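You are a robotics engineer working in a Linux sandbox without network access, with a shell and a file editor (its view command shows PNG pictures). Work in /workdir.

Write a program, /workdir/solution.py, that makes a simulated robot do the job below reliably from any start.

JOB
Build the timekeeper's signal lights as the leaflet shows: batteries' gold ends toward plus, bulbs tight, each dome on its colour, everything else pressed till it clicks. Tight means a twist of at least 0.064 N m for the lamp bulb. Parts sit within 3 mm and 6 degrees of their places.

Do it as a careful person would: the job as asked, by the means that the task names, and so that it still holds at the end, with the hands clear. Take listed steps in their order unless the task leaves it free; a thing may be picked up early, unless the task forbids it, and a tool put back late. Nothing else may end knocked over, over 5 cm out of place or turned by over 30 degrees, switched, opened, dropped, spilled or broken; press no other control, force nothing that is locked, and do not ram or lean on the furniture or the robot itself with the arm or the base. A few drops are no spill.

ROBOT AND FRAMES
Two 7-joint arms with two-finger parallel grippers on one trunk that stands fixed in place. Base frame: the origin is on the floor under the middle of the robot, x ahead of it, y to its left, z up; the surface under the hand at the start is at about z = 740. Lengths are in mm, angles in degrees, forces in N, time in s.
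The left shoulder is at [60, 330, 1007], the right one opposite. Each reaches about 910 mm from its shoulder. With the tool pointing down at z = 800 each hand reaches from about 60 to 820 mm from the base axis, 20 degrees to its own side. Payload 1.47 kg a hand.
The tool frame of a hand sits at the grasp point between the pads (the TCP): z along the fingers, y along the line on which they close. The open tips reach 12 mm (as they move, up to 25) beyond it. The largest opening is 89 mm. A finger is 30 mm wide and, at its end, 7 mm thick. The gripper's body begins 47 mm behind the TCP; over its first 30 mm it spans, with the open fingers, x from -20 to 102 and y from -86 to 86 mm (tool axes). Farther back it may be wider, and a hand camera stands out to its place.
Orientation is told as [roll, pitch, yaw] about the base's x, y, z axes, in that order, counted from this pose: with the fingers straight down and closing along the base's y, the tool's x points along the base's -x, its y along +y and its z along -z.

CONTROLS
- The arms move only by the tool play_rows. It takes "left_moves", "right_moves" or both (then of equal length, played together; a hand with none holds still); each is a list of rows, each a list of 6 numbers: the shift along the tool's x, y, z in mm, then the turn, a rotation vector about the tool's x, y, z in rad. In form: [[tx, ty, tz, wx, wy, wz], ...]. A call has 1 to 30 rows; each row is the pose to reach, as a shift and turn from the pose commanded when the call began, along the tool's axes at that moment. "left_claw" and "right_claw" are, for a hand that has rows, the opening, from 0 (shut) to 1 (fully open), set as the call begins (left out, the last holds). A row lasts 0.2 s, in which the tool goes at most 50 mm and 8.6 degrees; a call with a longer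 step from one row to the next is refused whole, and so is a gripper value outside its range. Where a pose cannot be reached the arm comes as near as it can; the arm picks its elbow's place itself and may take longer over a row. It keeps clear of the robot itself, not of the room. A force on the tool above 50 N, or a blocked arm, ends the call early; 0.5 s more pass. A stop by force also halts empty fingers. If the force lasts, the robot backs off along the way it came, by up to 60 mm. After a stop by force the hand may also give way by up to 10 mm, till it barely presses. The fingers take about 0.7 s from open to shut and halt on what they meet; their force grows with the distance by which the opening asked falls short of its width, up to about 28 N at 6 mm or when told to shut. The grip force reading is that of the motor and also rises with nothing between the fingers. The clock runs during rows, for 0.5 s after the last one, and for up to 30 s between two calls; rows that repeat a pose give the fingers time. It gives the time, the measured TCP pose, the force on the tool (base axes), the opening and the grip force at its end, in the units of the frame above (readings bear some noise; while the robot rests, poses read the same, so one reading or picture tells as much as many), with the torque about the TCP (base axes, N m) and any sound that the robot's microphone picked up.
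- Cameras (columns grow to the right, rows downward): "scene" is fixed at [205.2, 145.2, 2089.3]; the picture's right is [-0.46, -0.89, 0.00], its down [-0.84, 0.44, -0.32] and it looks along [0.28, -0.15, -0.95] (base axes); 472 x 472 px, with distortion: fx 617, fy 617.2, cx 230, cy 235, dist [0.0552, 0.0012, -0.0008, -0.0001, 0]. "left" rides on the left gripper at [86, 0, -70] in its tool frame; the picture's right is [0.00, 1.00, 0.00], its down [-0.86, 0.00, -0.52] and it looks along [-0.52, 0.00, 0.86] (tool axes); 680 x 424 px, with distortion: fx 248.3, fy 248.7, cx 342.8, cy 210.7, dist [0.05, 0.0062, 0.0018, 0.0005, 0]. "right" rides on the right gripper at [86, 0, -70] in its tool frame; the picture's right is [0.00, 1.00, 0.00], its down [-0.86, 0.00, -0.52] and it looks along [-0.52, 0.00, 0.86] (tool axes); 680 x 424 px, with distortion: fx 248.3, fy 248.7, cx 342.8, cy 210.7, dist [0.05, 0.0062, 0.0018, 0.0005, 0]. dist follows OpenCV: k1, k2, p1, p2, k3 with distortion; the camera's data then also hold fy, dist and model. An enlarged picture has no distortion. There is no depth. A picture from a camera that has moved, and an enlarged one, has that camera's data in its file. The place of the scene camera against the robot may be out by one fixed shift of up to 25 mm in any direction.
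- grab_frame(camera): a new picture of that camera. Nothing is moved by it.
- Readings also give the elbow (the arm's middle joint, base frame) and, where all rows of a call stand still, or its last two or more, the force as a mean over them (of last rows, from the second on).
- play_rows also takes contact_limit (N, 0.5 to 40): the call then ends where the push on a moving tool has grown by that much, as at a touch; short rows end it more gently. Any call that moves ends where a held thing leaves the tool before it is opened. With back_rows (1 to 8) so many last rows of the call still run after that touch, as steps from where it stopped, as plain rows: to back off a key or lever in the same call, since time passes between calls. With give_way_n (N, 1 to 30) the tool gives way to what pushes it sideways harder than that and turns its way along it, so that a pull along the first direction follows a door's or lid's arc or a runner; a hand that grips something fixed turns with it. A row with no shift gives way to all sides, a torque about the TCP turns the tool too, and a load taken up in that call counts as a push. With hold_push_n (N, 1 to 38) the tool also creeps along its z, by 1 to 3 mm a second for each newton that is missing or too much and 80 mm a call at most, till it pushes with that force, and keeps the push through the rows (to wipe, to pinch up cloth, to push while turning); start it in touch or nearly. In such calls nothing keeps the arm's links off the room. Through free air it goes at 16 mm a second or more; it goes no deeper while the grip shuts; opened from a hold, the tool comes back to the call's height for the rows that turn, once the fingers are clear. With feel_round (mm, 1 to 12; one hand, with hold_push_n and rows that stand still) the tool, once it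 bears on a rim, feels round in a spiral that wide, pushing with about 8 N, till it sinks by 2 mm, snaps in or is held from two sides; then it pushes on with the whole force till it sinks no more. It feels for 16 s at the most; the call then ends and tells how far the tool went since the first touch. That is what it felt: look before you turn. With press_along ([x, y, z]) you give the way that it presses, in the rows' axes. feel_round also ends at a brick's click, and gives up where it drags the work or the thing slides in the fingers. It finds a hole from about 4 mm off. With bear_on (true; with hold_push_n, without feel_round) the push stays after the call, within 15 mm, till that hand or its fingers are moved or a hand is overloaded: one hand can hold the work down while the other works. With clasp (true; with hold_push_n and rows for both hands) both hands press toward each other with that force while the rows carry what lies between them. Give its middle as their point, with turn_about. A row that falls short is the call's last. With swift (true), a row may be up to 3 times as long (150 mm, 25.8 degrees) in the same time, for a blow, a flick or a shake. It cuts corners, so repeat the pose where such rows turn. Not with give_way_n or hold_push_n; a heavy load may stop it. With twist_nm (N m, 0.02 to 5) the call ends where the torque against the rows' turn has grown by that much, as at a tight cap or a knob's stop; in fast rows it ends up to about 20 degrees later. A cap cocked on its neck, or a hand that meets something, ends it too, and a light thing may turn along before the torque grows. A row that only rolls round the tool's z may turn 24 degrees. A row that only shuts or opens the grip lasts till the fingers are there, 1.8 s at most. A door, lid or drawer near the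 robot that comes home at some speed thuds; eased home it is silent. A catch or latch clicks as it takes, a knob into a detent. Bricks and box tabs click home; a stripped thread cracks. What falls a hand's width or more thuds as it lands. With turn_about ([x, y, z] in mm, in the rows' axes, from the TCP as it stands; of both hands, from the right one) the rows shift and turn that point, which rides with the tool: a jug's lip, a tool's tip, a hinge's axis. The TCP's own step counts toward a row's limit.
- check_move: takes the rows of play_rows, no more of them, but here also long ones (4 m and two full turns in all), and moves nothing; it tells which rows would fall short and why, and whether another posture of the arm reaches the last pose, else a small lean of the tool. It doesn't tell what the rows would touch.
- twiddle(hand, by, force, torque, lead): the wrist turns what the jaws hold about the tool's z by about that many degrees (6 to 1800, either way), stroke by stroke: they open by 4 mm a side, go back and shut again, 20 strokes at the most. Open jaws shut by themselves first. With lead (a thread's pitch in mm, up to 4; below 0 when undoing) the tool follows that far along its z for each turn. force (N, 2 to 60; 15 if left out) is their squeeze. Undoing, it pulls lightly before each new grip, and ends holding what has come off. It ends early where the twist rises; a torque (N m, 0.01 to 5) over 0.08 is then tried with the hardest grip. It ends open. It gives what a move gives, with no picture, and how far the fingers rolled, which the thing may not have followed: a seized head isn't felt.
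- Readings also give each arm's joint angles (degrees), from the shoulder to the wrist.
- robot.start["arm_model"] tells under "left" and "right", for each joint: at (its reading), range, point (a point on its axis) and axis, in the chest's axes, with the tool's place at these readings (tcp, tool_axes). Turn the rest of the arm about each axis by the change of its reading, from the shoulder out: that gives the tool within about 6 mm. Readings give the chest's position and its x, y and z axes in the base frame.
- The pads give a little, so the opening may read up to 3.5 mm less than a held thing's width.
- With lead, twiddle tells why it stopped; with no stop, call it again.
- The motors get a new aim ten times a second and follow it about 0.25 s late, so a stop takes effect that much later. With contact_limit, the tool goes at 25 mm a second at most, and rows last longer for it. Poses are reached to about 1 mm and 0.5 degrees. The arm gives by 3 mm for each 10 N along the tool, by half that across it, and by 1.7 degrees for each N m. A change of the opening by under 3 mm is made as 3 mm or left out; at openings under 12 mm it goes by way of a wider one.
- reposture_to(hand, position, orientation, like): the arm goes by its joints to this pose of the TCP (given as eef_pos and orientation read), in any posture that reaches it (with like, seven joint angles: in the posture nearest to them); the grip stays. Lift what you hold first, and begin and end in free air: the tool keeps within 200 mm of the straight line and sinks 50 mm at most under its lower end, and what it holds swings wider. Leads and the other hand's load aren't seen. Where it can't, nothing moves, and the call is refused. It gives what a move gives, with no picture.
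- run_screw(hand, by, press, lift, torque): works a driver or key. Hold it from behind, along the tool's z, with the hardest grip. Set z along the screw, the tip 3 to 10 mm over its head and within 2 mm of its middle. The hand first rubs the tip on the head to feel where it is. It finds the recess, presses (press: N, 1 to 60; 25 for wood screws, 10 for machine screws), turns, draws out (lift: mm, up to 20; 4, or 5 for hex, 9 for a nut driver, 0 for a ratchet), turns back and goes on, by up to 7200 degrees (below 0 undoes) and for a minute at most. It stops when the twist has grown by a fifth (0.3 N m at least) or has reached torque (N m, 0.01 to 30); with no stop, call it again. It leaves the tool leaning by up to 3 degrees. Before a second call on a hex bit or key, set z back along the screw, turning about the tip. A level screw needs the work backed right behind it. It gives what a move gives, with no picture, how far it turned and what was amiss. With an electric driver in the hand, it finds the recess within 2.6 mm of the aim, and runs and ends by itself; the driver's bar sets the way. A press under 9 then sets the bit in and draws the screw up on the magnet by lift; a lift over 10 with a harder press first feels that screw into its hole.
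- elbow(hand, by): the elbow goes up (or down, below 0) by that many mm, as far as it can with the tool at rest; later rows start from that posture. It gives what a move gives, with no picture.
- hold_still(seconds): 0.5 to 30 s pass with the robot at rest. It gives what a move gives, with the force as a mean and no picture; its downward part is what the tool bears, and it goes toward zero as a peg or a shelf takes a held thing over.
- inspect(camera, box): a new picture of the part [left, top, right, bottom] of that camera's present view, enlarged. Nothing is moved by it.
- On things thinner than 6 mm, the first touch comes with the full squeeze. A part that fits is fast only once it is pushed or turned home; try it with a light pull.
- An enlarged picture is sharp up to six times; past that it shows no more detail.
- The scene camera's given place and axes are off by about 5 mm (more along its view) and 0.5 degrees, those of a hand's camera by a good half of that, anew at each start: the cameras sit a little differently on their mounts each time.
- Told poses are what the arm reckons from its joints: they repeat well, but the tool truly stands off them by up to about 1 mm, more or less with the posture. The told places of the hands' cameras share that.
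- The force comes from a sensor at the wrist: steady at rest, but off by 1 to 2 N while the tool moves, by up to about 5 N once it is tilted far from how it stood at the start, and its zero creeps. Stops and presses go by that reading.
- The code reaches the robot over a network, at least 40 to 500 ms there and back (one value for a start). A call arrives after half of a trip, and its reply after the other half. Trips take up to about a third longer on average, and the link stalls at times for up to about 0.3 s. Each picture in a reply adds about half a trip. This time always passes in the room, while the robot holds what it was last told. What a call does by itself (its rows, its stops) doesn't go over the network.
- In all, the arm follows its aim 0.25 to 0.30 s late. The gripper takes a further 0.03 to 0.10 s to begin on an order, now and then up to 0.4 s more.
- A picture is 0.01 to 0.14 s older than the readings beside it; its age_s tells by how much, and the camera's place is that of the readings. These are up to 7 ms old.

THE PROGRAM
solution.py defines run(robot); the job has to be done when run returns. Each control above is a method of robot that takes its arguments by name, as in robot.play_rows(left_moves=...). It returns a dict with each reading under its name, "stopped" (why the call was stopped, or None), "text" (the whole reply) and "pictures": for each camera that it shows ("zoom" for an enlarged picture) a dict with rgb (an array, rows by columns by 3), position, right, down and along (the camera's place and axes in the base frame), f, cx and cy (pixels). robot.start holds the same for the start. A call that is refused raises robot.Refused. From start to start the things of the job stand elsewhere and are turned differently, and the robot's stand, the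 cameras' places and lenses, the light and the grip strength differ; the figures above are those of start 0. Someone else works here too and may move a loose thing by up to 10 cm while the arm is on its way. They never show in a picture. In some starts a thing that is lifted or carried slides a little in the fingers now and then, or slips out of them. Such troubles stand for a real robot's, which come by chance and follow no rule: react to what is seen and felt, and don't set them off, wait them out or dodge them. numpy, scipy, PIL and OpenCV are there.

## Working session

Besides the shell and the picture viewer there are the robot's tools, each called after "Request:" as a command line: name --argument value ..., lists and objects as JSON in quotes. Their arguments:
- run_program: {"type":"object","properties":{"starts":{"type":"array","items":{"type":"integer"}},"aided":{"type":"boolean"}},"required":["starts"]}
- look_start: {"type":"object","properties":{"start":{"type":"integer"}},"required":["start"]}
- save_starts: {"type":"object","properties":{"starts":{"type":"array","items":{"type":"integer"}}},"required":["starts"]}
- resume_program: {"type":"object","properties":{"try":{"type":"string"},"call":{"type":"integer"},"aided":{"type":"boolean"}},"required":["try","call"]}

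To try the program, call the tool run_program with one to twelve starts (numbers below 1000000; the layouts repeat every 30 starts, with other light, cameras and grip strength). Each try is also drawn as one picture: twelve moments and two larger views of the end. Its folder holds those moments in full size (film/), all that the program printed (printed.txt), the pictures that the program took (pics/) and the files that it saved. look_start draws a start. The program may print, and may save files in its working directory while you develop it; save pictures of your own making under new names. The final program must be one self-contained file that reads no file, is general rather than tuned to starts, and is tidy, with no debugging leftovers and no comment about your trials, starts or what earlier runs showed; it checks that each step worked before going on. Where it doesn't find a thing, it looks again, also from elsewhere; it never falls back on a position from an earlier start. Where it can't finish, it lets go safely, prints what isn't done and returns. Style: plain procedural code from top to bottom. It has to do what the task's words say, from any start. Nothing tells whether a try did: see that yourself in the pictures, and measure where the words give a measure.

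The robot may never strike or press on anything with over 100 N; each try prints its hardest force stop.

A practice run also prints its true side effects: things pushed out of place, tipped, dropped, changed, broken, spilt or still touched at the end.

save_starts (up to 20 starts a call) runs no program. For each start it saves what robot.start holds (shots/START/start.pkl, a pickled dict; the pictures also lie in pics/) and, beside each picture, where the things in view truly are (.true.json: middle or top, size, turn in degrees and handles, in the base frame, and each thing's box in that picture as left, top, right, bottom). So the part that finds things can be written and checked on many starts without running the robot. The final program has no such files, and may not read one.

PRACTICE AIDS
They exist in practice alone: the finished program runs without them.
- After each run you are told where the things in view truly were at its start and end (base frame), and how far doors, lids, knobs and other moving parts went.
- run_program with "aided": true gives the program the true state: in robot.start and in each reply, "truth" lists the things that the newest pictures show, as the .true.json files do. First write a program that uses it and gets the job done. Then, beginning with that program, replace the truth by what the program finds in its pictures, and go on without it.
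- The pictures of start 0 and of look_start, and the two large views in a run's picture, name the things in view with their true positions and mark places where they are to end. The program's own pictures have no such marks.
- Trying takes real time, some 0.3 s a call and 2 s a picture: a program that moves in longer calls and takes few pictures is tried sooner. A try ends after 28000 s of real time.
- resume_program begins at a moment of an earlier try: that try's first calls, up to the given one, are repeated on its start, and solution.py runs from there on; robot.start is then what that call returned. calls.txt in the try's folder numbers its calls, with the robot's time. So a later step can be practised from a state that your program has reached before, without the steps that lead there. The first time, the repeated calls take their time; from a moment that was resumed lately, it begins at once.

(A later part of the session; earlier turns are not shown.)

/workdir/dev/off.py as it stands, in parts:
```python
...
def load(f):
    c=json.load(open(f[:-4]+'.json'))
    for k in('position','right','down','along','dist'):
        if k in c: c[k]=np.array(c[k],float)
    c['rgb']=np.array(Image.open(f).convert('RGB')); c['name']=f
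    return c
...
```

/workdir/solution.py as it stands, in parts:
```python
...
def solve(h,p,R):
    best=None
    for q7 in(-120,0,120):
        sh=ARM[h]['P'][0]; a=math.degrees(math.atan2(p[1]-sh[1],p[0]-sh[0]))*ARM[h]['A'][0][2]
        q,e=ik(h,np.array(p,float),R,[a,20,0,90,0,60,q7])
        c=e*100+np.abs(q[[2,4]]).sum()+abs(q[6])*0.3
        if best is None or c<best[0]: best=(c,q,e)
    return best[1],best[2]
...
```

View /tmp/m.png

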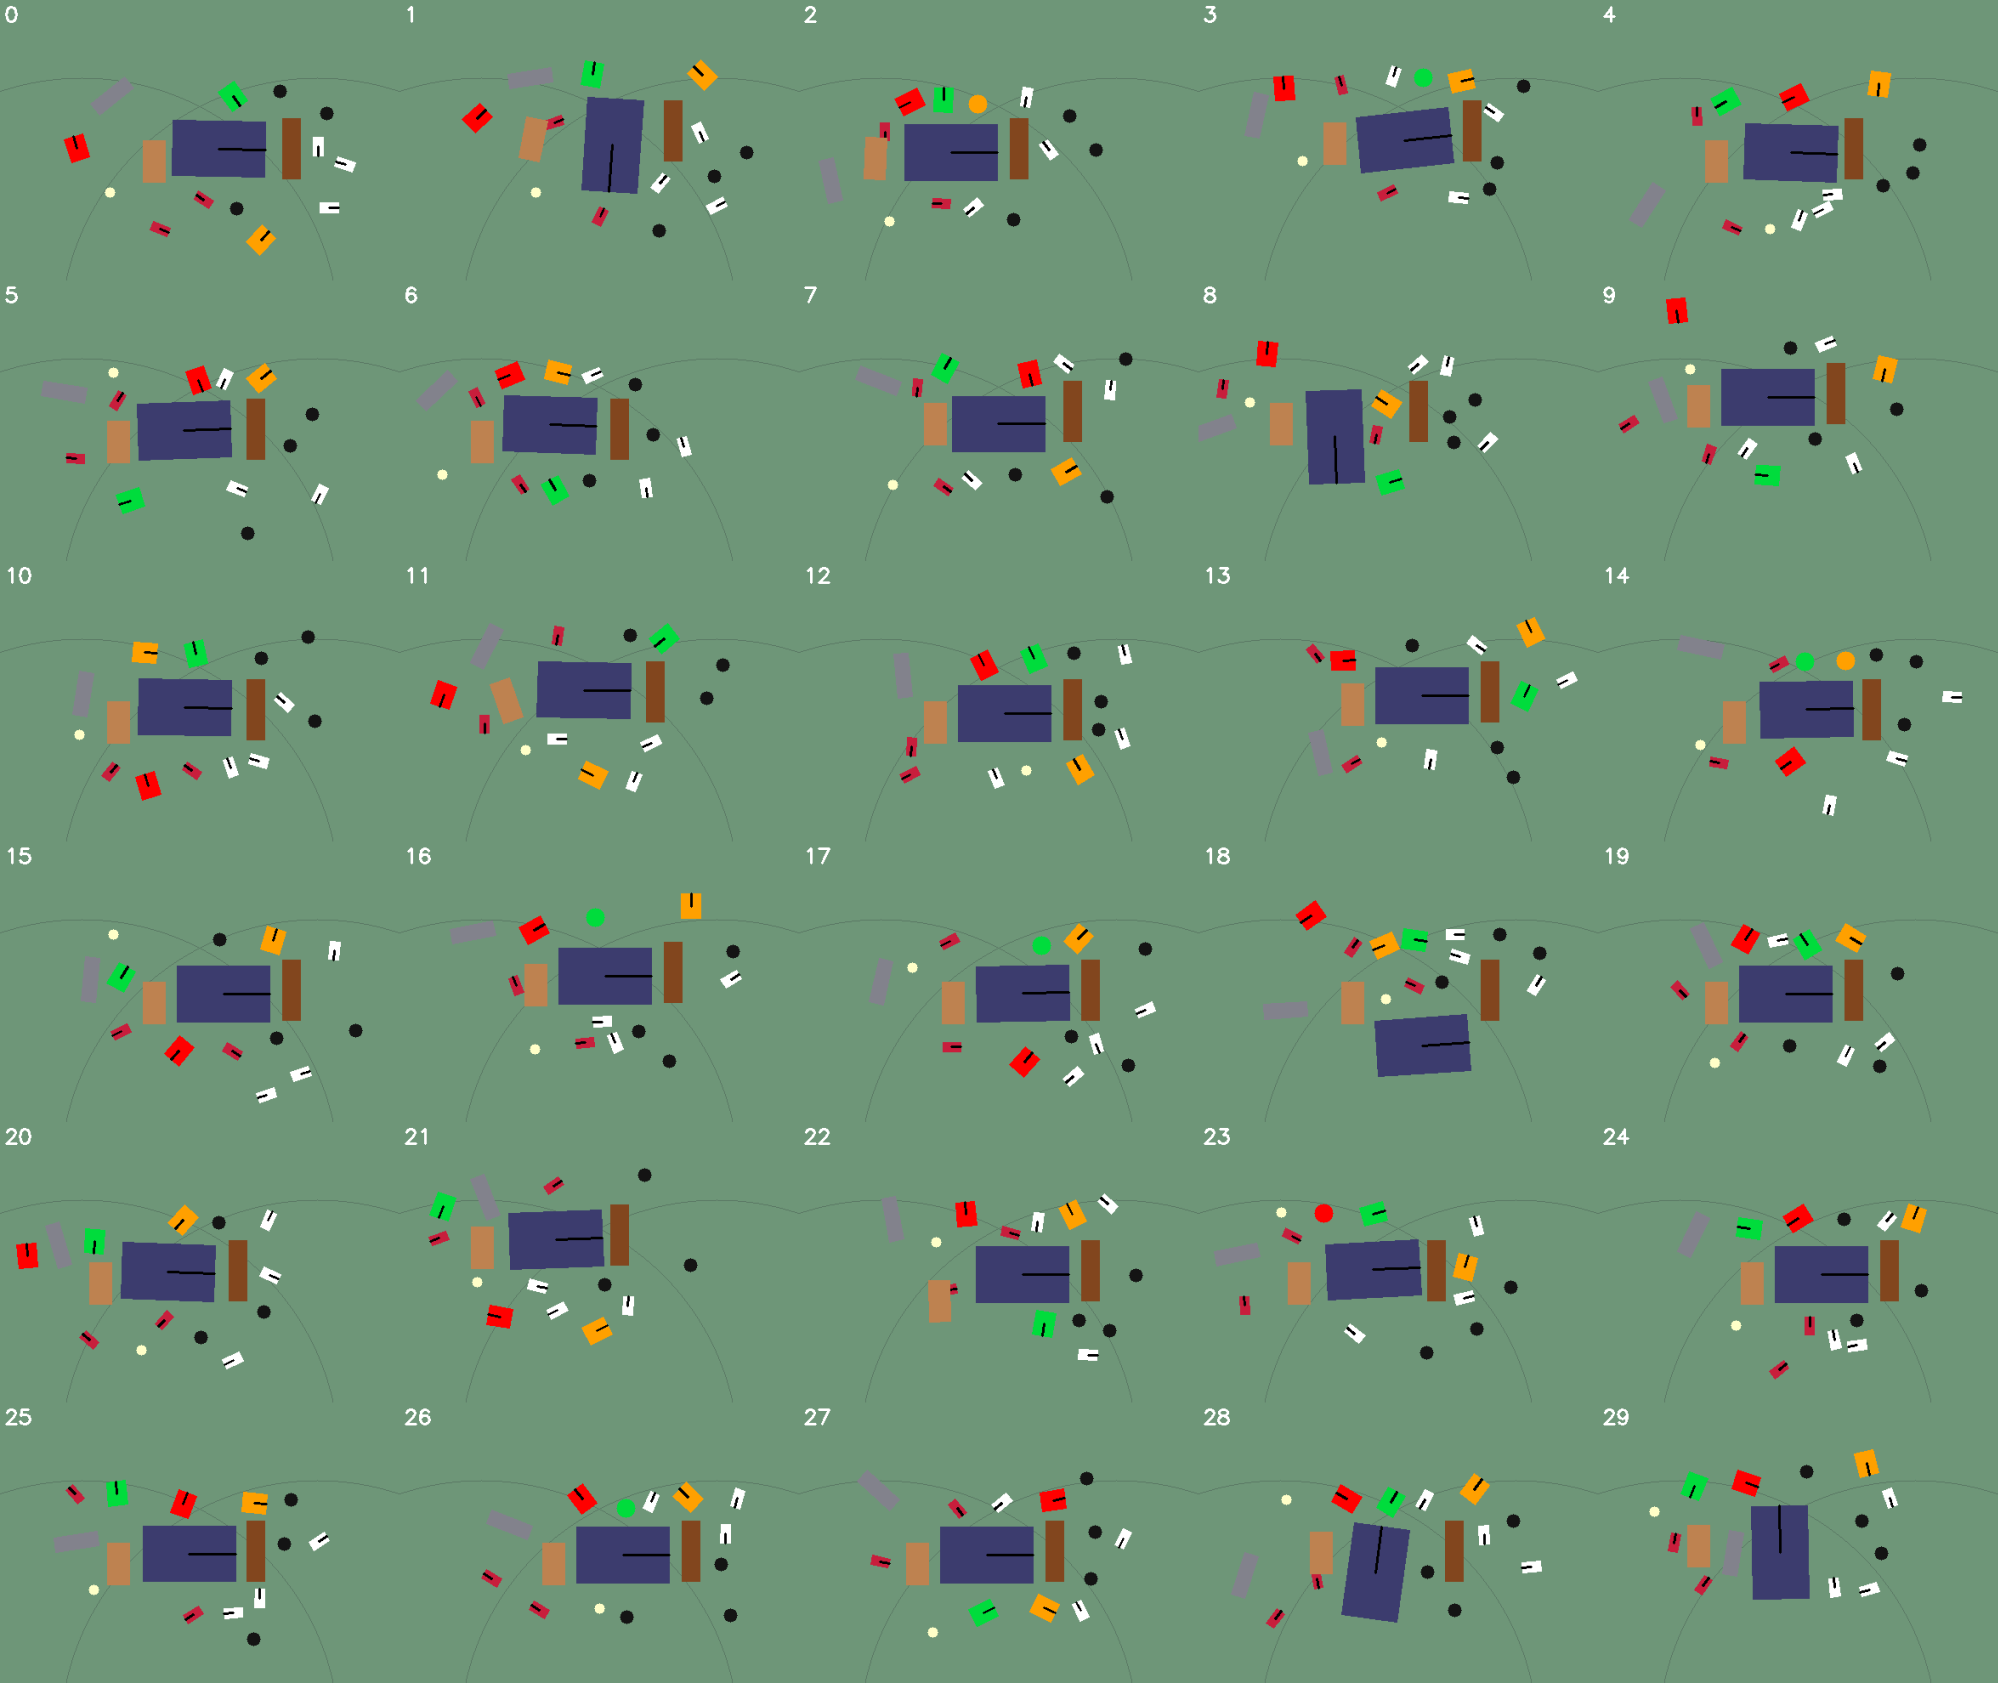

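```bash
mkdir -p /workdir/src && cd /workdir/src && cat > 10_core.py <<'E'
"""Builds the timekeeper's signal lights in the order of the leaflet.

The hand cameras survey the table and are calibrated on the case's coloured rings. Each part is then
found by fitting its outline, taken with a planned grip, checked in the hand and put in its seat.
Lengths are in mm, angles in degrees and forces in N.
"""
import math

import cv2
import numpy as np
from scipy.optimize import least_squares
from scipy.spatial.transform import Rotation

HANDS = ("left", "right")
UP = np.array([0.0, 0.0, 1.0])
FINGERS_DOWN = np.diag([-1.0, 1.0, -1.0])
CAMERA_AT = np.array([86.0, 0.0, -70.0])
CAMERA_PITCH = 31.1
FULL_OPENING = 88.7
TABLE = 740.0
DECK = TABLE + 38.0

link = {}       # the robot
reading = {}    # its newest readings
aim = {}        # per hand, the pose last commanded
arm = {}        # per hand, the arm's joints with all angles at zero
mount = {}      # per hand, the correction of its camera's place
held = {}       # per hand, the part that it holds and that part's pose in the tool's frame
world = {"parts": [], "blocks": [], "case": None, "clicks": 0}


class Setback(Exception):
    """A step did not work out and may be tried again."""


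# ---------------------------------------------------------------- geometry

def turn(axis, degrees):
    return Rotation.from_rotvec(np.multiply.outer(np.radians(degrees), np.asarray(axis, float))).as_matrix()


def unit(v):
    return v / np.maximum(np.linalg.norm(v, axis=-1, keepdims=True), 1e-9)


def heading_of(v):
    return math.degrees(math.atan2(v[1], v[0]))


def angle_between(a, b):
    return np.degrees(np.arccos(np.clip(np.sum(unit(a) * unit(b), axis=-1), -1, 1)))


def rotation_between(A, B):
    return math.degrees(Rotation.from_matrix(A.T @ B).magnitude())


def tilted(heading, tilt):
    """Tool axes with the camera's side toward that heading and raised by that tilt."""
    return turn(UP, heading) @ turn([0, -1, 0], tilt) @ np.diag([1.0, -1.0, -1.0])


def compose(a, b):
    """Poses are pairs of a place and axes; b is given in the frame of a."""
    return a[0] + a[1] @ b[0], a[1] @ b[1]


def invert(a):
    return -a[1].T @ a[0], a[1].T


def place(pose, points):
    return pose[0] + np.asarray(points, float) @ pose[1].T


def raised(pose, height):
    return pose[0] + UP * height, pose[1]


# ---------------------------------------------------------------- kinematics

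def read_arm(hand, start):
    model = start["arm_model"][hand]
    points, axes = np.array(model["point"], float), unit(np.array(model["axis"], float))
    tcp, tool = np.array(model["tcp"], float), np.array(model["tool_axes"], float).T
    for j in range(7):
        back = turn(axes[j], -model["at"][j])
        points[j + 1:] = (points[j + 1:] - points[j]) @ back.T + points[j]
        axes[j + 1:] = axes[j + 1:] @ back.T
        tcp, tool = back @ (tcp - points[j]) + points[j], back @ tool
    chest = np.array(start["chest position"], float), np.array(start["chest axes"], float).T
    axes = axes @ chest[1].T
    low, high = np.array(model["range"], float).T + [[6], [-6]]
    low[3] = 26
    arm[hand] = dict(points=place(chest, points), axes=axes, tool=compose(chest, (tcp, tool)), low=low, high=high,
                     skew=np.array([np.cross(np.eye(3), a) for a in axes]))


def forward(hand, joints):
    """For rows of joint angles: the tool's places and axes, and the joints' places and axes."""
    model, angles = arm[hand], np.radians(joints)
    R, t = np.tile(np.eye(3), (len(angles), 1, 1)), np.zeros((len(angles), 3))
    points, axes = np.empty((2, len(angles), 7, 3))
    for j, skew in enumerate(model["skew"]):
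        points[:, j], axes[:, j] = R @ model["points"][j] + t, R @ model["axes"][j]
        angle = angles[:, j, None, None]
        R = R @ (np.eye(3) + np.sin(angle) * skew + (1 - np.cos(angle)) * (skew @ skew))
        t = points[:, j] - R @ model["points"][j]
    return R @ model["tool"][0] + t, R @ model["tool"][1], points, axes


def inverse(hand, p, R):
    """Joint angles for rows of tool poses, with the elbow up, and a cost that is infinite out of reach."""
    model = arm[hand]
    wrist = p - 200 * R[:, :, 2] - model["points"][0]
    joints = np.tile([0.0, 20, 0, 90, 0, 60, 0], (len(p), 1))
    joints[:, 0] = np.degrees(np.arctan2(wrist[:, 1], wrist[:, 0])) * model["axes"][0][2]
    for step in range(36):
        at, axes, points, spins = forward(hand, joints)
        error = np.hstack([(p - at) / 300, R[:, :, 2] - axes[:, :, 2]])
        J = np.concatenate([np.cross(spins, at[:, None] - points) / 300, np.cross(spins, axes[:, None, :, 2])], 2)
        J = J[:, :6].transpose(0, 2, 1)
        drift = -np.radians(joints[:, :6]) * [0, 0, 0.4, 0, 0.25, 0] * (step < 24)
        damped = J @ J.transpose(0, 2, 1) + (2e-3 if step < 24 else 2e-4) * np.eye(6)
        rest = np.linalg.solve(damped, error[:, :, None] - J @ drift[:, :, None])
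        change = drift + (J.transpose(0, 2, 1) @ rest)[:, :, 0]
        change *= np.minimum(1, 0.35 / np.maximum(np.abs(change).max(1, keepdims=True), 1e-9))
        joints[:, :6] = np.clip(joints[:, :6] + np.degrees(change), model["low"][:6], model["high"][:6])
    at, axes, _, spins = forward(hand, joints)
    joints[:, 6] = np.degrees(np.arctan2(np.sum(np.cross(axes[:, :, 0], R[:, :, 0]) * spins[:, 6], 1),
                                         np.sum(axes[:, :, 0] * R[:, :, 0], 1)))
    miss = np.linalg.norm(p - at, axis=1) + 3 * angle_between(axes[:, :, 2], R[:, :, 2])
    size = np.abs(joints)
    cost = (np.maximum(45 - joints[:, 3], 0) * 0.6 + np.maximum(joints[:, 3] - 148, 0) * 1.5
            + np.maximum(size[:, 6] - 130, 0) * 0.4 + np.maximum(size[:, 4] - 45, 0) * 0.3 + size[:, 2] * 0.1)
    usable = (miss < 0.7) & (size[:, 6] < model["high"][6]) & (size[:, 4] < 110) & (joints[:, 3] < 166)
    return joints, np.where(usable, cost, np.inf)
E
cat > 20_shapes.py <<'E'


# ---------------------------------------------------------------- shapes and clearances

def lathe(*profile):
    """Points of a turned body from pairs of height and radius."""
    angles = np.radians(np.arange(0, 360, 7.5))
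    return np.array([[r * math.cos(a), r * math.sin(a), z] for z, r in profile for a in angles])


def lattice(xs, ys, zs):
    return np.array([[x, y, z] for x in xs for y in ys for z in zs], float)


# Each kind of part, about its middle, with z toward its top (a battery's: toward its gold end):
# its convex pieces, half its size, the width and the height at which it is gripped,
# and how far past that height the finger tips may reach, best first.
KINDS = {
    "battery": dict(pieces=[lathe((-25, 13), (23.5, 13))], half=(13, 13, 25), width=26, grip=0, over=(8, 5.5, 3.5)),
    "cover": dict(pieces=[lattice((-61.5, 61.5), (-20.5, 20.5), (-16.5, 16.5))], half=(61.5, 20.5, 16.5),
                  width=41, grip=0, over=(6.5, 2, -3)),
    "cap": dict(pieces=[lathe((-10, 16), (8, 16), (10, 14))], half=(16, 16, 10), width=32, grip=0, over=(5, 2, -1)),
    "reflector": dict(pieces=[lathe((-8, 20.5), (8, 20.5))], half=(20.5, 20.5, 8), width=41, grip=0,
                      over=(-0.5, -2, 2)),
    "bulb": dict(pieces=[lathe((26, 0), (24, 8), (19, 12.5), (11, 14), (3, 12.5), (-6, 7.5)),
                         lathe((-6, 7.5), (-12, 7.5)), lathe((-12, 6), (-24, 6), (-26, 3))],
                 half=(14, 14, 26), width=28, grip=11, over=(9, 6.5, 4.5)),
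    "dome": dict(pieces=[lathe((-33.5, 27), (18.5, 27), (27, 22), (32, 12), (33.5, 0))], half=(27, 27, 33.5),
                 width=54, grip=0, over=(12, 8, 4)),
}

# Places on the case, in its own frame: the origin lies under its middle on the floor.
SOCKETS = {"green": (-82.0, 34.7), "amber": (0.0, 34.7), "red": (82.0, 34.7)}
CELLS = ((-77.4, -43.0), (-22.7, -43.0))
BAY = (-50.2, -43.2)
STEM = (74.3, -43.4)


def block(pose, half, turned=False):
    """An obstacle: a box, or a cylinder about its z axis."""
    return pose[0], pose[1], np.array(half, float), turned


def part_blocks(part):
    pose, kind = part["pose"], part["kind"]
    if kind == "bulb":
        return [block((place(pose, [0, 0, 11]), pose[1]), (13.5, 13.5, 13.5), True),
                block((place(pose, [0, 0, -13]), pose[1]), (8, 8, 13), True)]
    return [block(pose, KINDS[kind]["half"], kind != "cover")]


def case_blocks():
    def standing(x, y, half_x, half_y, top, turned=False):
        middle = place(world["case"], [x, y, (TABLE + top) / 2])
        return block((middle, world["case"][1]), (half_x, half_y, (top - TABLE) / 2), turned)

    blocks = [standing(0, 0, 130, 78, DECK), standing(*STEM, 5, 5, DECK + 16, True)]
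    for x, y in SOCKETS.values():
        blocks += [standing(x, y, 10.3, 10.3, DECK + 20, True), standing(x, y, 23.5, 23.5, DECK + 5, True)]
    for x, y in CELLS:
        for end in (-1, 1):
            blocks += [standing(x + 21 * end, y, 3, 16.4, DECK + 12), standing(x + 27 * end, y, 1.5, 9, DECK + 19)]
    return blocks


def obstacles(without=None):
    """Everything known to stand on the table."""
    blocks = world["blocks"] + (case_blocks() if world["case"] else [])
    carried = [part for part, _ in held.values()]
    for part in world["parts"]:
        if part["pose"] is not None and not any(part is other for other in carried + [without]):
            blocks += part_blocks(part)
    return blocks


def distance_to(points, blocks):
    """How far each point is from the table and the blocks; below zero within them."""
    gap = points[..., 2] - TABLE
    flat = points.reshape(-1, 3)
    low, high = flat.min(0) - 40, flat.max(0) + 40
    for middle, axes, half, turned in blocks:
        extent = np.abs(axes) @ half
        if (middle + extent < low).any() or (middle - extent > high).any():
            continue
        x, y, z = np.moveaxis(np.abs((points - middle) @ axes), -1, 0)
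        sides = [np.hypot(x, y) - half[0], z - half[2]] if turned else [x - half[0], y - half[1], z - half[2]]
        outside = np.sqrt(sum(np.maximum(side, 0) ** 2 for side in sides))
        gap = np.minimum(gap, outside + np.minimum(np.max(sides, 0), 0))
    return gap


def tip_length(opening):
    """How far the finger tips reach beyond the TCP."""
    return math.sqrt(55 ** 2 - (35.5 - (FULL_OPENING - opening) / 2) ** 2) - 30


def hand_pieces(opening):
    """The hand as convex pieces in the tool's frame: two pads, then the parts behind them."""
    tip, inner = tip_length(opening), opening / 2
    pads, links = [], []
    for side in (-1, 1):
        pads.append(np.vstack([lattice((-15, -7.5, 0, 7.5, 15), (inner, inner + 7), (tip, tip - 9, tip - 22, tip - 38)),
                               lattice((-7, 7), [inner + 12], (tip - 9, tip - 22))]) * [1, side, 1])
        links.append(np.vstack([lattice((-14, 14), (inner - 2, inner + 14, inner + 27), (tip - 40, tip - 56)),
                                lattice((-10, 10), [inner + 42], (tip - 70, tip - 85)),
                                lattice((-14, 14), (12, 40), [-62])]) * [1, side, 1])
    body = np.vstack([lattice((-20, 0, 20), (-45, -22, 0, 22, 45), [-47]),
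                      lattice((-30, 30), (-50, 0, 50), (-85, -120)), lattice((-48,), (-20, 0, 20), (-85, -125)),
                      lathe((-155, 42), (-200, 45), (-250, 60))[::6]])
    camera = lattice((70, 87, 104), (-14, 14), (-60, -78, -96))
    return pads + links + [body, camera]


def clearance(p, R, points, blocks):
    """For rows of tool poses, the least distance of points that ride with the tool from the blocks."""
    return distance_to(p[:, None] + points @ R.transpose(0, 2, 1), blocks).min(1)


def riding_points(hand):
    """Points all over a hand and what it holds."""
    points = hand_pieces(reading[hand + "_opening"])
    if hand in held:
        part, pose = held[hand]
        half = np.array(KINDS[part["kind"]]["half"])
        points.append(place(pose, lattice((-1, 0, 1), (-1, 0, 1), (-1, 0, 1)) * half))
    return np.vstack(points)
E
cat > 30_motion.py <<'E'


# ---------------------------------------------------------------- moving

def call(control, **arguments):
    reply = getattr(link["robot"], control)(**arguments)
    reading.update({name: value for name, value in reply.items() if name.startswith(HANDS)})
    heard = str(reply.get("heard") or "")
    world["clicks"] += "snap" in heard or "click" in heard
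    return reply


def tool_pose(hand):
    axes = Rotation.from_euler("xyz", reading[hand + "_orientation"], degrees=True).as_matrix() @ FINGERS_DOWN
    return np.array(reading[hand + "_eef_pos"], float), axes


def is_at(hand, pose, within=3.0):
    p, R = tool_pose(hand)
    return np.linalg.norm(p - pose[0]) < within and rotation_between(R, pose[1]) < within


def play(hand, poses, opening=None, **options):
    """Plays tool poses as rows and keeps track of the commanded pose. Tells why it stopped, or None."""
    back = invert(aim[hand])
    rows = [np.r_[p, Rotation.from_matrix(R).as_rotvec()].tolist() for p, R in (compose(back, x) for x in poses)]
    if opening is not None:
        options[hand + "_claw"] = float(np.clip(opening / FULL_OPENING, 0, 1))
    reply = call("play_rows", **{hand + "_moves": rows}, **options)
    aim[hand] = poses[-1]
    if reply["stopped"] or "hold_push_n" in options or "out of reach" in reply["text"]:
        aim[hand] = tool_pose(hand)
    return reply["stopped"]


def move(hand, pose, step=40.0, rest=1, **options):
    """Moves the tool in a straight line."""
    p, R = aim[hand]
    spin = Rotation.from_matrix(R.T @ pose[1]).as_rotvec()
    count = math.ceil(max(min(np.linalg.norm(pose[0] - p) / step, 24), math.degrees(np.linalg.norm(spin)) / 7, 1))
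    poses = [(p + (pose[0] - p) * s, R @ Rotation.from_rotvec(spin * s).as_matrix())
             for s in np.arange(1, count + 1) / count]
    return play(hand, poses + poses[-1:] * rest, **options)


def set_opening(hand, opening):
    if abs(opening - reading[hand + "_opening"]) > 2:
        play(hand, [aim[hand]] * 3, opening)


def reposture(hand, pose, joints):
    angles = Rotation.from_matrix(pose[1] @ FINGERS_DOWN).as_euler("xyz", degrees=True)
    try:
        call("reposture_to", hand=hand, position=pose[0].tolist(), orientation=angles.tolist(), like=joints.tolist())
    except link["robot"].Refused:
        return
    aim[hand] = pose if is_at(hand, pose) else tool_pose(hand)


def route(hand, goal, goal_joints):
    """Legs of tool poses to the goal, no higher than it takes to keep clear of what stands about."""
    ends = [tool_pose(hand), goal]
    blocks, points = obstacles(), riding_points(hand)
    best = None
    for height in (0, 860, 900, 950, 1000, 1050):
        corners = []
        for p, _ in ends:
            rise = max(height - p[2], 0)
            inward = (arm[hand]["points"][0] - p) * [1, 1, 0]
            pull = np.clip(np.linalg.norm(inward) - 640, 0, 0.35 * rise)
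            corners.append(p + UP * rise + unit(inward) * pull)
        vias, _ = inverse(hand, np.array(corners), np.array([R for _, R in ends]))
        stops = [np.array(reading[hand + "_joint angles"], float), *vias, goal_joints]
        for via, end in ((1, 0), (2, 3)):
            if height <= ends[via - 1][0][2]:
                stops[via] = stops[end]
            stops[via][6] = np.clip(stops[end][6] + (stops[via][6] - stops[end][6] + 180) % 360 - 180, -172, 172)
        legs, gaps = [], []
        for a, b in zip(stops, stops[1:]):
            p, R, joints, _ = forward(hand, np.linspace(a, b, int(np.abs(b - a).max() * 2) + 2))
            legs.append(list(zip(p, R)))
            forearm = np.linspace(joints[::4, 3], joints[::4, 5], 5, axis=1)
            gaps.append(np.minimum(clearance(p[::4], R[::4], points, blocks), distance_to(forearm, blocks).min(1) - 60))
        spare = min(gaps[1].min() - 28, gaps[0].min() - min(gaps[0][0] - 3, 20), gaps[2].min() - min(gaps[2][-1] - 3, 20))
        if best is None or spare > best[0]:
            best = spare, legs
        if spare >= 0:
            break
    return best[1]


def travel(hand, goal):
    """Takes the tool through free air to a pose, with the other arm out of the way."""
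    if link.get("working") not in (None, hand):
        park(link["working"])
    link["working"] = hand
    joints, cost = inverse(hand, goal[0][None], goal[1][None])
    if not np.isfinite(cost[0]):
        raise Setback("a pose is out of reach")
    if not is_at(hand, aim[hand], 1.5):
        aim[hand] = tool_pose(hand)
    for leg, poses in enumerate(route(hand, goal, joints[0])):
        rows = [aim[hand]]
        for pose, following in zip(poses, poses[1:] + [goal if leg == 2 else poses[-1]]):
            if np.linalg.norm(following[0] - rows[-1][0]) > 44 or rotation_between(following[1], rows[-1][1]) > 7.8:
                rows.append(pose)
        rows = rows[1:] + ([goal] * 2 if leg == 2 else poses[-1:] if len(poses) > 2 else [])
        for first in range(0, len(rows), 21):
            batch = rows[first:first + 21]
            stopped = play(hand, batch)
            if stopped:
                raise Setback("the arm stopped on its way: " + stopped)
            if aim[hand] is not batch[-1] or not is_at(hand, batch[-1], 10):
                aim[hand] = tool_pose(hand)
                reposture(hand, batch[-1], inverse(hand, batch[-1][0][None], batch[-1][1][None])[0][0])
                if not is_at(hand, batch[-1], 10):
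                    raise Setback("the arm fell short on its way")


def park(hand):
    side = 1 if hand == "left" else -1
    link["working"] = hand
    travel(hand, (np.array([400.0, 480.0 * side, 980.0]), tilted(20 * side, 10)))
    link["working"] = None
E
cat > /workdir/dev/build.sh <<'E'
#!/bin/bash
# usage: build.sh [extra files]  -> solution.py
cd /workdir; cat src/[1-9]*.py "$@" > solution.py; python3 -m py_compile solution.py
E
chmod +x /workdir/dev/build.sh; cd /workdir; cat > dev/t_ik.py <<'E'
import glob,pickle,time
exec(''.join(open(f).read() for f in sorted(glob.glob('/workdir/src/[1-9]*.py'))))
np.set_printoptions(precision=1,suppress=True,linewidth=170)
st=pickle.load(open('/workdir/shots/0/start.pkl','rb'))
reading.update(st)
for h in HANDS:
    read_arm(h,st); print(forward(h,np.array([st[h+'_joint angles']]))[0],st[h+'_eef_pos'],arm[h]['points'][0])
P=[];Rr=[]
for p,hd,t in [((616,-135,930),0,0),((610.6,-138.2,930),20,60),((423,4,930),90,-30),((302.5,-147.4,930),136,-30),((389,-30,930),180,-30),((600,-135,830),90,60),((600,-135,830),-60,60),((600,-135,830),50,60),((780,-330,780),0,0),((785,-330,780),0,0),((860,-330,780),0,20),((600,-135,830),20,76),((350,-330,1000),0,31)]:
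    P.append(p);Rr.append(tilted(hd,t))
t=time.time(); q,c=inverse('right',np.array(P,float),np.array(Rr)); print(time.time()-t)
for a,b,d in zip(P,q,c): print(a,b,d)
t=time.time(); q,c=inverse('right',np.array(P*40,float),np.array(Rr*40)); print(time.time()-t)
print([tip_length(w) for w in (0,26,41,54,88.7)])
for s in range(30):
    st=pickle.load(open(f'/workdir/shots/{s}/start.pkl','rb')); print(s,st['chest position'],np.round(st['chest axes'][0],4),st['left_eef_pos'],st['right_eef_pos'],st['left_orientation'],st['right_orientation'])
E
python3 dev/t_ik.py
```

```text
[[ 443.8  130.6 1021.7]] [444.1, 131.1, 1022.2] [  60.2  329.9 1007. ]
[[ 419.3 -195.6 1034.6]] [419.1, -195.0, 1034.7] [  60.  -330.1 1007. ]
0.00944972038269043
(616, -135, 930) [19.4 24.7  0.  90.3  0.  65.  19.3] 5.842614131169207e-05
(610.6, -138.2, 930) [ 18.   15.7   0.5 142.   -2.1 -37.7   0.8] 0.048373012209246044
(423, 4, 930) [ 54.5  25.1  -3.6  90.  -16.9  88.9 -35.2] 0.36450170069338245
(302.5, -147.4, 930) [ 48.3 -28.    8.2 152.4 -29.   63.7 -65.7] 7.4708903660712505
(389, -30, 930) [  41.5  -12.5    7.5  143.7  -38.6   34.3 -101.3] 0.750638854881991
(600, -135, 830) [ -15.6   36.5   19.9  106.6   61.4   58.2 -133. ] 8.11087678426882
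(600, -135, 830) [ 54.8  41.5 -19.4  97.9 -51.9  66.5 131.2] 4.492270212304283
(600, -135, 830) [   8.1   21.5    3.9  126.7  120.4   37.4 -149.3] inf
(780, -330, 780) [ 0.  70.8  0.  36.3  0.  72.8  0. ] 5.202651519452566
(785, -330, 780) [ 0.  77.8 -0.  26.   0.  78.8  0. ] inf
(860, -330, 780) [ 0.  74.6 -0.  36.  -0.  49.4  0. ] 5.417751397797037
(600, -135, 830) [ 19.8  48.5  -0.  134.   -0.2 -78.6  -0. ] 0.00031444104225137736
(350, -330, 1000) [  0.  -68.4   0.  169.7  -0.   47.7   0. ] inf
0.052961111068725586
[24.283307747409793, 24.843208330658413, 23.751999962792084, 21.918951260594625, 12.008927622589937]
0 [0.1, -0.1, 1007.0] [ 1. -0.  0.] [444.1, 131.1, 1022.2] [419.1, -195.0, 1034.7] [-0.1, 0.0, -0.1] [0.0, 0.1, 0.0]
1 [-0.1, -0.0, 1007.1] [ 1. -0.  0.] [368.1, 132.8, 1076.8] [403.3, -227.6, 1056.9] [0.0, 0.0, -0.1] [0.0, -0.1, 0.0]
2 [0.0, -0.1, 1007.0] [1. 0. 0.] [399.6, 233.5, 1065.7] [448.4, -114.8, 1048.0] [0.0, 0.0, 0.0] [-0.2, 0.0, 0.1]
3 [0.0, -0.1, 1007.1] [ 1. -0.  0.] [476.9, 260.1, 1005.3] [365.7, -139.7, 1085.3] [0.0, 0.0, 0.0] [0.0, 0.0, 0.0]
4 [0.0, 0.1, 1006.9] [ 1. -0.  0.] [431.7, 166.7, 1047.5] [361.9, -149.8, 1087.8] [0.0, 0.0, 0.0] [0.0, 0.0, -0.1]
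5 [-0.0, -0.1, 1007.0] [ 1. -0.  0.] [414.9, 206.7, 1033.0] [368.6, -133.4, 1100.2] [0.0, 0.0, 0.1] [0.0, 0.0, -0.1]
6 [-0.0, -0.0, 1006.8] [1. 0. 0.] [465.5, 270.1, 1007.6] [386.1, -66.7, 1076.8] [0.0, 0.0, -0.1] [0.0, 0.0, 0.0]
7 [-0.1, -0.1, 1006.9] [ 1. -0.  0.] [362.5, 147.6, 1081.6] [403.8, -226.0, 1045.2] [0.0, 0.0, 0.0] [0.0, 0.0, -0.1]
8 [-0.1, 0.0, 1006.9] [ 1. -0.  0.] [497.0, 376.2, 1072.1] [452.7, -96.9, 1024.3] [0.1, 0.1, -0.2] [0.0, 0.0, 0.0]
9 [0.0, 0.1, 1007.2] [ 1. -0.  0.] [410.2, 214.6, 1052.0] [437.2, -152.9, 1029.6] [0.0, 0.0, 0.0] [-0.3, -0.1, -0.1]
10 [-0.1, 0.1, 1007.0] [ 1. -0.  0.] [413.5, 208.2, 1051.1] [378.4, -102.2, 1074.8] [0.0, 0.0, 0.0] [0.0, -0.1, 0.0]
11 [0.0, 0.0, 1007.2] [ 1. -0.  0.] [457.2, 318.2, 1045.8] [383.3, -80.0, 1063.4] [0.0, 0.1, 0.0] [0.0, 0.0, -0.1]
12 [-0.4, 0.1, 1007.0] [ 1. -0.  0.] [430.4, 170.1, 1060.2] [492.1, -244.5, 1004.0] [0.0, 0.0, 0.0] [0.1, 0.0, -0.1]
13 [0.1, -0.1, 1007.0] [ 1. -0.  0.] [424.1, 184.1, 1076.2] [425.3, -183.2, 1017.5] [0.0, 0.0, -0.1] [0.0, -0.1, 0.0]
14 [0.1, -0.0, 1006.8] [ 1. -0.  0.] [382.6, 83.8, 1074.9] [411.3, -212.3, 1072.3] [0.0, 0.0, 0.0] [0.0, -0.1, -0.1]
15 [0.1, 0.0, 1006.9] [ 1. -0.  0.] [437.9, 150.6, 1053.9] [413.3, -209.7, 1043.7] [0.0, 0.0, 0.0] [0.0, 0.0, -0.2]
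16 [-0.0, -0.0, 1007.2] [ 1. -0.  0.] [368.3, 132.8, 1074.7] [431.8, -165.4, 1010.5] [0.0, 0.0, 0.0] [0.0, 0.0, 0.0]
17 [0.1, 0.0, 1006.9] [ 1. -0.  0.] [382.9, 83.7, 1074.6] [409.2, -216.3, 1061.5] [0.0, 0.0, 0.0] [0.0, -0.1, -0.1]
18 [0.0, -0.1, 1007.0] [ 1. -0.  0.] [423.2, 186.9, 1040.5] [421.8, -190.3, 1065.3] [0.1, -0.1, -0.2] [0.0, -0.1, 0.0]
19 [-0.1, 0.1, 1006.8] [ 1. -0.  0.] [431.6, 166.9, 1030.7] [546.9, -251.8, 994.8] [0.0, 0.0, 0.0] [0.0, 0.0, 0.0]
20 [0.1, -0.1, 1007.2] [ 1. -0.  0.] [392.6, 245.5, 1101.3] [451.0, -104.9, 1055.0] [0.0, 0.0, 0.0] [0.0, 0.0, 0.0]
21 [-0.0, -0.1, 1007.0] [ 1. -0.  0.] [543.0, 358.0, 1023.8] [488.1, -84.7, 1053.3] [0.0, -0.1, 0.0] [0.0, 0.0, 0.0]
22 [0.0, -0.1, 1006.9] [ 1. -0.  0.] [446.5, 121.3, 1038.4] [421.5, -190.7, 1016.1] [0.1, 0.1, 0.0] [0.0, 0.0, 0.0]
23 [0.1, -0.1, 1006.9] [ 1. -0.  0.] [422.9, 186.9, 1054.9] [361.8, -150.0, 1084.6] [-0.1, 0.0, -0.1] [-0.2, 0.0, 0.1]
24 [0.0, -0.1, 1006.9] [ 1. -0.  0.] [437.3, 152.1, 1013.0] [412.4, -210.5, 1094.0] [0.0, 0.0, -0.1] [-0.1, 0.0, 0.0]
25 [0.2, 0.1, 1007.0] [ 1. -0.  0.] [430.3, 169.0, 1069.4] [427.8, -250.2, 1017.7] [0.0, 0.0, -0.1] [0.1, 0.0, -0.1]
26 [-0.0, -0.0, 1007.2] [ 1. -0.  0.] [437.6, 149.8, 1028.8] [385.0, -255.9, 1080.2] [0.0, 0.0, 0.0] [0.0, 0.1, 0.1]
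27 [-0.0, -0.1, 1007.1] [ 1. -0.  0.] [414.0, 206.7, 1033.7] [553.9, -235.6, 992.3] [0.0, 0.0, 0.1] [0.0, 0.0, 0.0]
28 [-0.1, 0.3, 1007.0] [ 1. -0.  0.] [354.3, 167.0, 1100.8] [440.7, -141.3, 999.3] [0.0, 0.0, -0.1] [0.0, -0.1, 0.0]
29 [0.1, -0.0, 1006.9] [ 1. -0.  0.] [565.2, 319.7, 994.8] [451.1, -667.1, 1001.5] [0.0, 0.1, 0.0] [0.0, 0.0, 0.0]
```

```bash
cd /workdir/src && cat > 40_camera.py <<'E'


# ---------------------------------------------------------------- cameras

def corrected(view, correction):
    """The view with its camera shifted and turned on its mount (mm and degrees, in the tool's axes)."""
    axes = view["tool"][1]
    spin = Rotation.from_rotvec(axes @ np.radians(correction[3:])).as_matrix()
    return dict(view, pose=(view["told"][0] + axes @ correction[:3], spin @ view["told"][1]))


def project(view, points):
    seen = (np.asarray(points, float) - view["pose"][0]) @ view["pose"][1]
    return seen[..., :2] / np.maximum(seen[..., 2:], 1) * view["f"] + view["centre"]


def on_level(view, pixels, height):
    """Where the rays through these pixels meet a level plane."""
    flat = (np.asarray(pixels, float) - view["centre"]) / view["f"]
    rays = np.concatenate([flat, np.ones_like(flat[..., :1])], -1) @ view["pose"][1].T
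    return view["pose"][0] + rays * (height - view["pose"][0][2]) / np.minimum(rays[..., 2:], -1e-3)


def as_view(hand, picture):
    told = np.array(picture["position"], float), np.array([picture[k] for k in ("right", "down", "along")], float).T
    view = dict(hand=hand, rgb=np.asarray(picture["rgb"], np.uint8), told=told, tool=tool_pose(hand),
                opening=reading[hand + "_opening"], f=picture["f"], centre=np.array([picture["cx"], picture["cy"]]))
    return corrected(view, mount[hand])


def enlarged(hand, box):
    return as_view(hand, call("inspect", camera=hand, box=[int(x) for x in box])["pictures"]["zoom"])


def picture_of(hand, points, margin):
    """An enlarged picture that takes in these points and a margin round them."""
    lens = link["lens"][hand]
    pitch = math.radians(CAMERA_PITCH)
    axes = np.array([[0, 1, 0], [-math.cos(pitch), 0, -math.sin(pitch)], [-math.sin(pitch), 0, math.cos(pitch)]]).T
    view = dict(pose=compose(tool_pose(hand), (CAMERA_AT, axes)), f=lens["f"], centre=np.array([lens["cx"], lens["cy"]]))
    points = np.reshape(points, (-1, 3))
    pixels = project(view, points)
    size = np.array(lens["rgb"].shape[1::-1], float)
    spread = np.ptp(pixels, axis=0) + 2 * margin * view["f"] / np.linalg.norm(points.mean(0) - view["pose"][0])
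    half = size / 2 * np.clip((spread / size).max(), 0.2, 1)
    middle = np.clip((pixels.min(0) + pixels.max(0)) / 2, half, size - half)
    return enlarged(hand, np.r_[middle - half, middle + half])


def viewing_pose(target, axes, distance):
    """Where a tool with these axes has the target in the clear upper part of its picture."""
    sight = math.radians(CAMERA_PITCH - 12)
    return target - axes @ (CAMERA_AT + distance * np.array([-math.sin(sight), 0, math.cos(sight)])), axes


def go_to_view(target, hands=HANDS, distance=200.0, headings=range(0, 360, 30), slants=(0, 12, -12, 24, 36), part=None):
    """Brings a hand's camera above a place, with a free line of sight. Tells which hand."""
    trials = [(heading, slant, distance + more) for heading in headings for slant in slants for more in (0, 40, 90)]
    poses = [viewing_pose(target, tilted(heading, CAMERA_PITCH - 12 + slant), far) for heading, slant, far in trials]
    p, R = (np.array(x) for x in zip(*poses))
    sight = unit(p + R @ CAMERA_AT - target)[:, None] * np.arange(30, 160, 15)[:, None] + target
    hidden = np.maximum(22 - distance_to(sight, obstacles(part)).min(1), 0)
    wanted = np.array([abs(slant) * 0.7 + (far - distance) * 0.15 for _, slant, far in trials]) + hidden * 2
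    costs = []
    for hand in hands:
        joints, cost = inverse(hand, p, R)
        cost[clearance(p, R, riding_points(hand), obstacles()) < 18] = np.inf
        costs.append(cost + wanted + 0.04 * np.abs(joints - reading[hand + "_joint angles"]).sum(1)
                     + 12 * (link.get("working") not in (None, hand)))
    which, best = np.unravel_index(np.argmin(costs), np.shape(costs))
    if not np.isfinite(costs[which][best]):
        raise Setback("no place to look from")
    travel(hands[which], poses[best])
    return hands[which]


def begin(robot):
    link.update(robot=robot, lens=robot.start["pictures"], working=None)
    reading.update({name: value for name, value in robot.start.items() if name.startswith(HANDS)})
    for hand in HANDS:
        read_arm(hand, robot.start)
        aim[hand] = tool_pose(hand)
        mount[hand] = np.zeros(6)
E
cd /workdir; cat > dev/collect.py <<'E'

import pickle,time,json
NAMES={'thick battery':'battery','battery cover':'cover','button cap':'cap','lamp reflector':'reflector','lamp bulb':'bulb','green dome':'dome','amber dome':'dome','red dome':'dome'}
def true_pose(t):
    k=NAMES[t['name']]; c=np.array(t['centre'],float); y=t['yaw']
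    if k=='battery': R=turn(UP,y)@turn([0,1,0],90)
    elif k in('bulb','dome') and t['tilt']>0: R=turn(UP,y)@turn([0,1,0],-t['tilt'])
    else: R=turn(UP,y)
    return c,R
def run(robot):
    t0=time.time(); begin(robot); data=[]; T=[]
    def absorb(r):
        for t in r.get('truth',[]):
            if not any(x['name']==t['name'] and np.linalg.norm(np.subtract(x['centre'],t['centre']))<3 for x in T): T.append(t)
    absorb(robot.start)
    real=globals()['call']
    def spy(c,**a):
        r=real(c,**a); absorb(r); spy.last=r
        if r.get('stopped') or 'out of reach' in r['text']: print('  !!',c,r['stopped'],[l for l in r['text'].split('\n') if 'reach' in l])
        if c=='reposture_to': print('  reposture')
        return r
    globals()['call']=spy
    def keep(tag,v,t=None):
        data.append(dict(tag=tag,view=v,thing=t,truth=spy.last.get('truth'))); print(tag,v['hand'],np.round(v['tool'][0]),reading[v['hand']+'_joint angles'],spy.last.get('clock'),round(time.time()-t0))
    park('right'); park('left')
    for h,s in(('right',-1),('left',1)):
        for x in(430,760):
            R=tilted(0,16); travel(h,(np.array([x,260*s,1160.])-R@CAMERA_AT,R))
            keep('survey',enlarged(h,[140,0,540,250]))
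    c=[t for t in T if t['name']=='signal case'][0]
    world['case']=(np.array(c['centre'][:2]+[0.]),turn(UP,c['yaw']))
    for t in T:
        if t['name'] in NAMES: world['parts'].append(dict(kind=NAMES[t['name']],pose=true_pose(t),t=t))
        if t['name']=='leaflet':
            world['blocks'].append(block((np.array(t['centre'],float),turn([0,1,0],35)),(6,215,170)))
        if t['name'] in('bulb holder','battery rest'): world['blocks'].append(block((np.array(t['centre'],float),turn(UP,t['yaw'])),np.array(t['size'])/2))
    print([t for t in T if t['name'] not in NAMES])
    rings=place(world['case'],[[x,y,DECK] for x,y in SOCKETS.values()])
    for h in('left','right'):
        az=heading_of(rings[1]-arm[h]['points'][0])
        for hs,d,sl in(((-100,-80,-60),190,(-12,0)),((0,20,-20),260,(0,12,24)),((100,80,60),190,(-12,0))):
            try: go_to_view(rings[1],[h],d,[az+a for a in hs],sl)
            except Setback as e: print('cal',e); continue
            keep('cal',picture_of(h,rings,40))
        for part in sorted(world['parts'],key=lambda p:heading_of(p['pose'][0]-arm[h]['points'][0])):
            if (part['pose'][0][1]>0)!=(h=='left'): continue
            try: go_to_view(part['pose'][0],[h],part=part)
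            except Setback as e: print('look',e); continue
            keep('look',picture_of(h,part['pose'][0],60),part['t'])
    pickle.dump(dict(data=data,T=T),open('data.pkl','wb'))
E
dev/build.sh dev/collect.py
```

```text
(no output)
```

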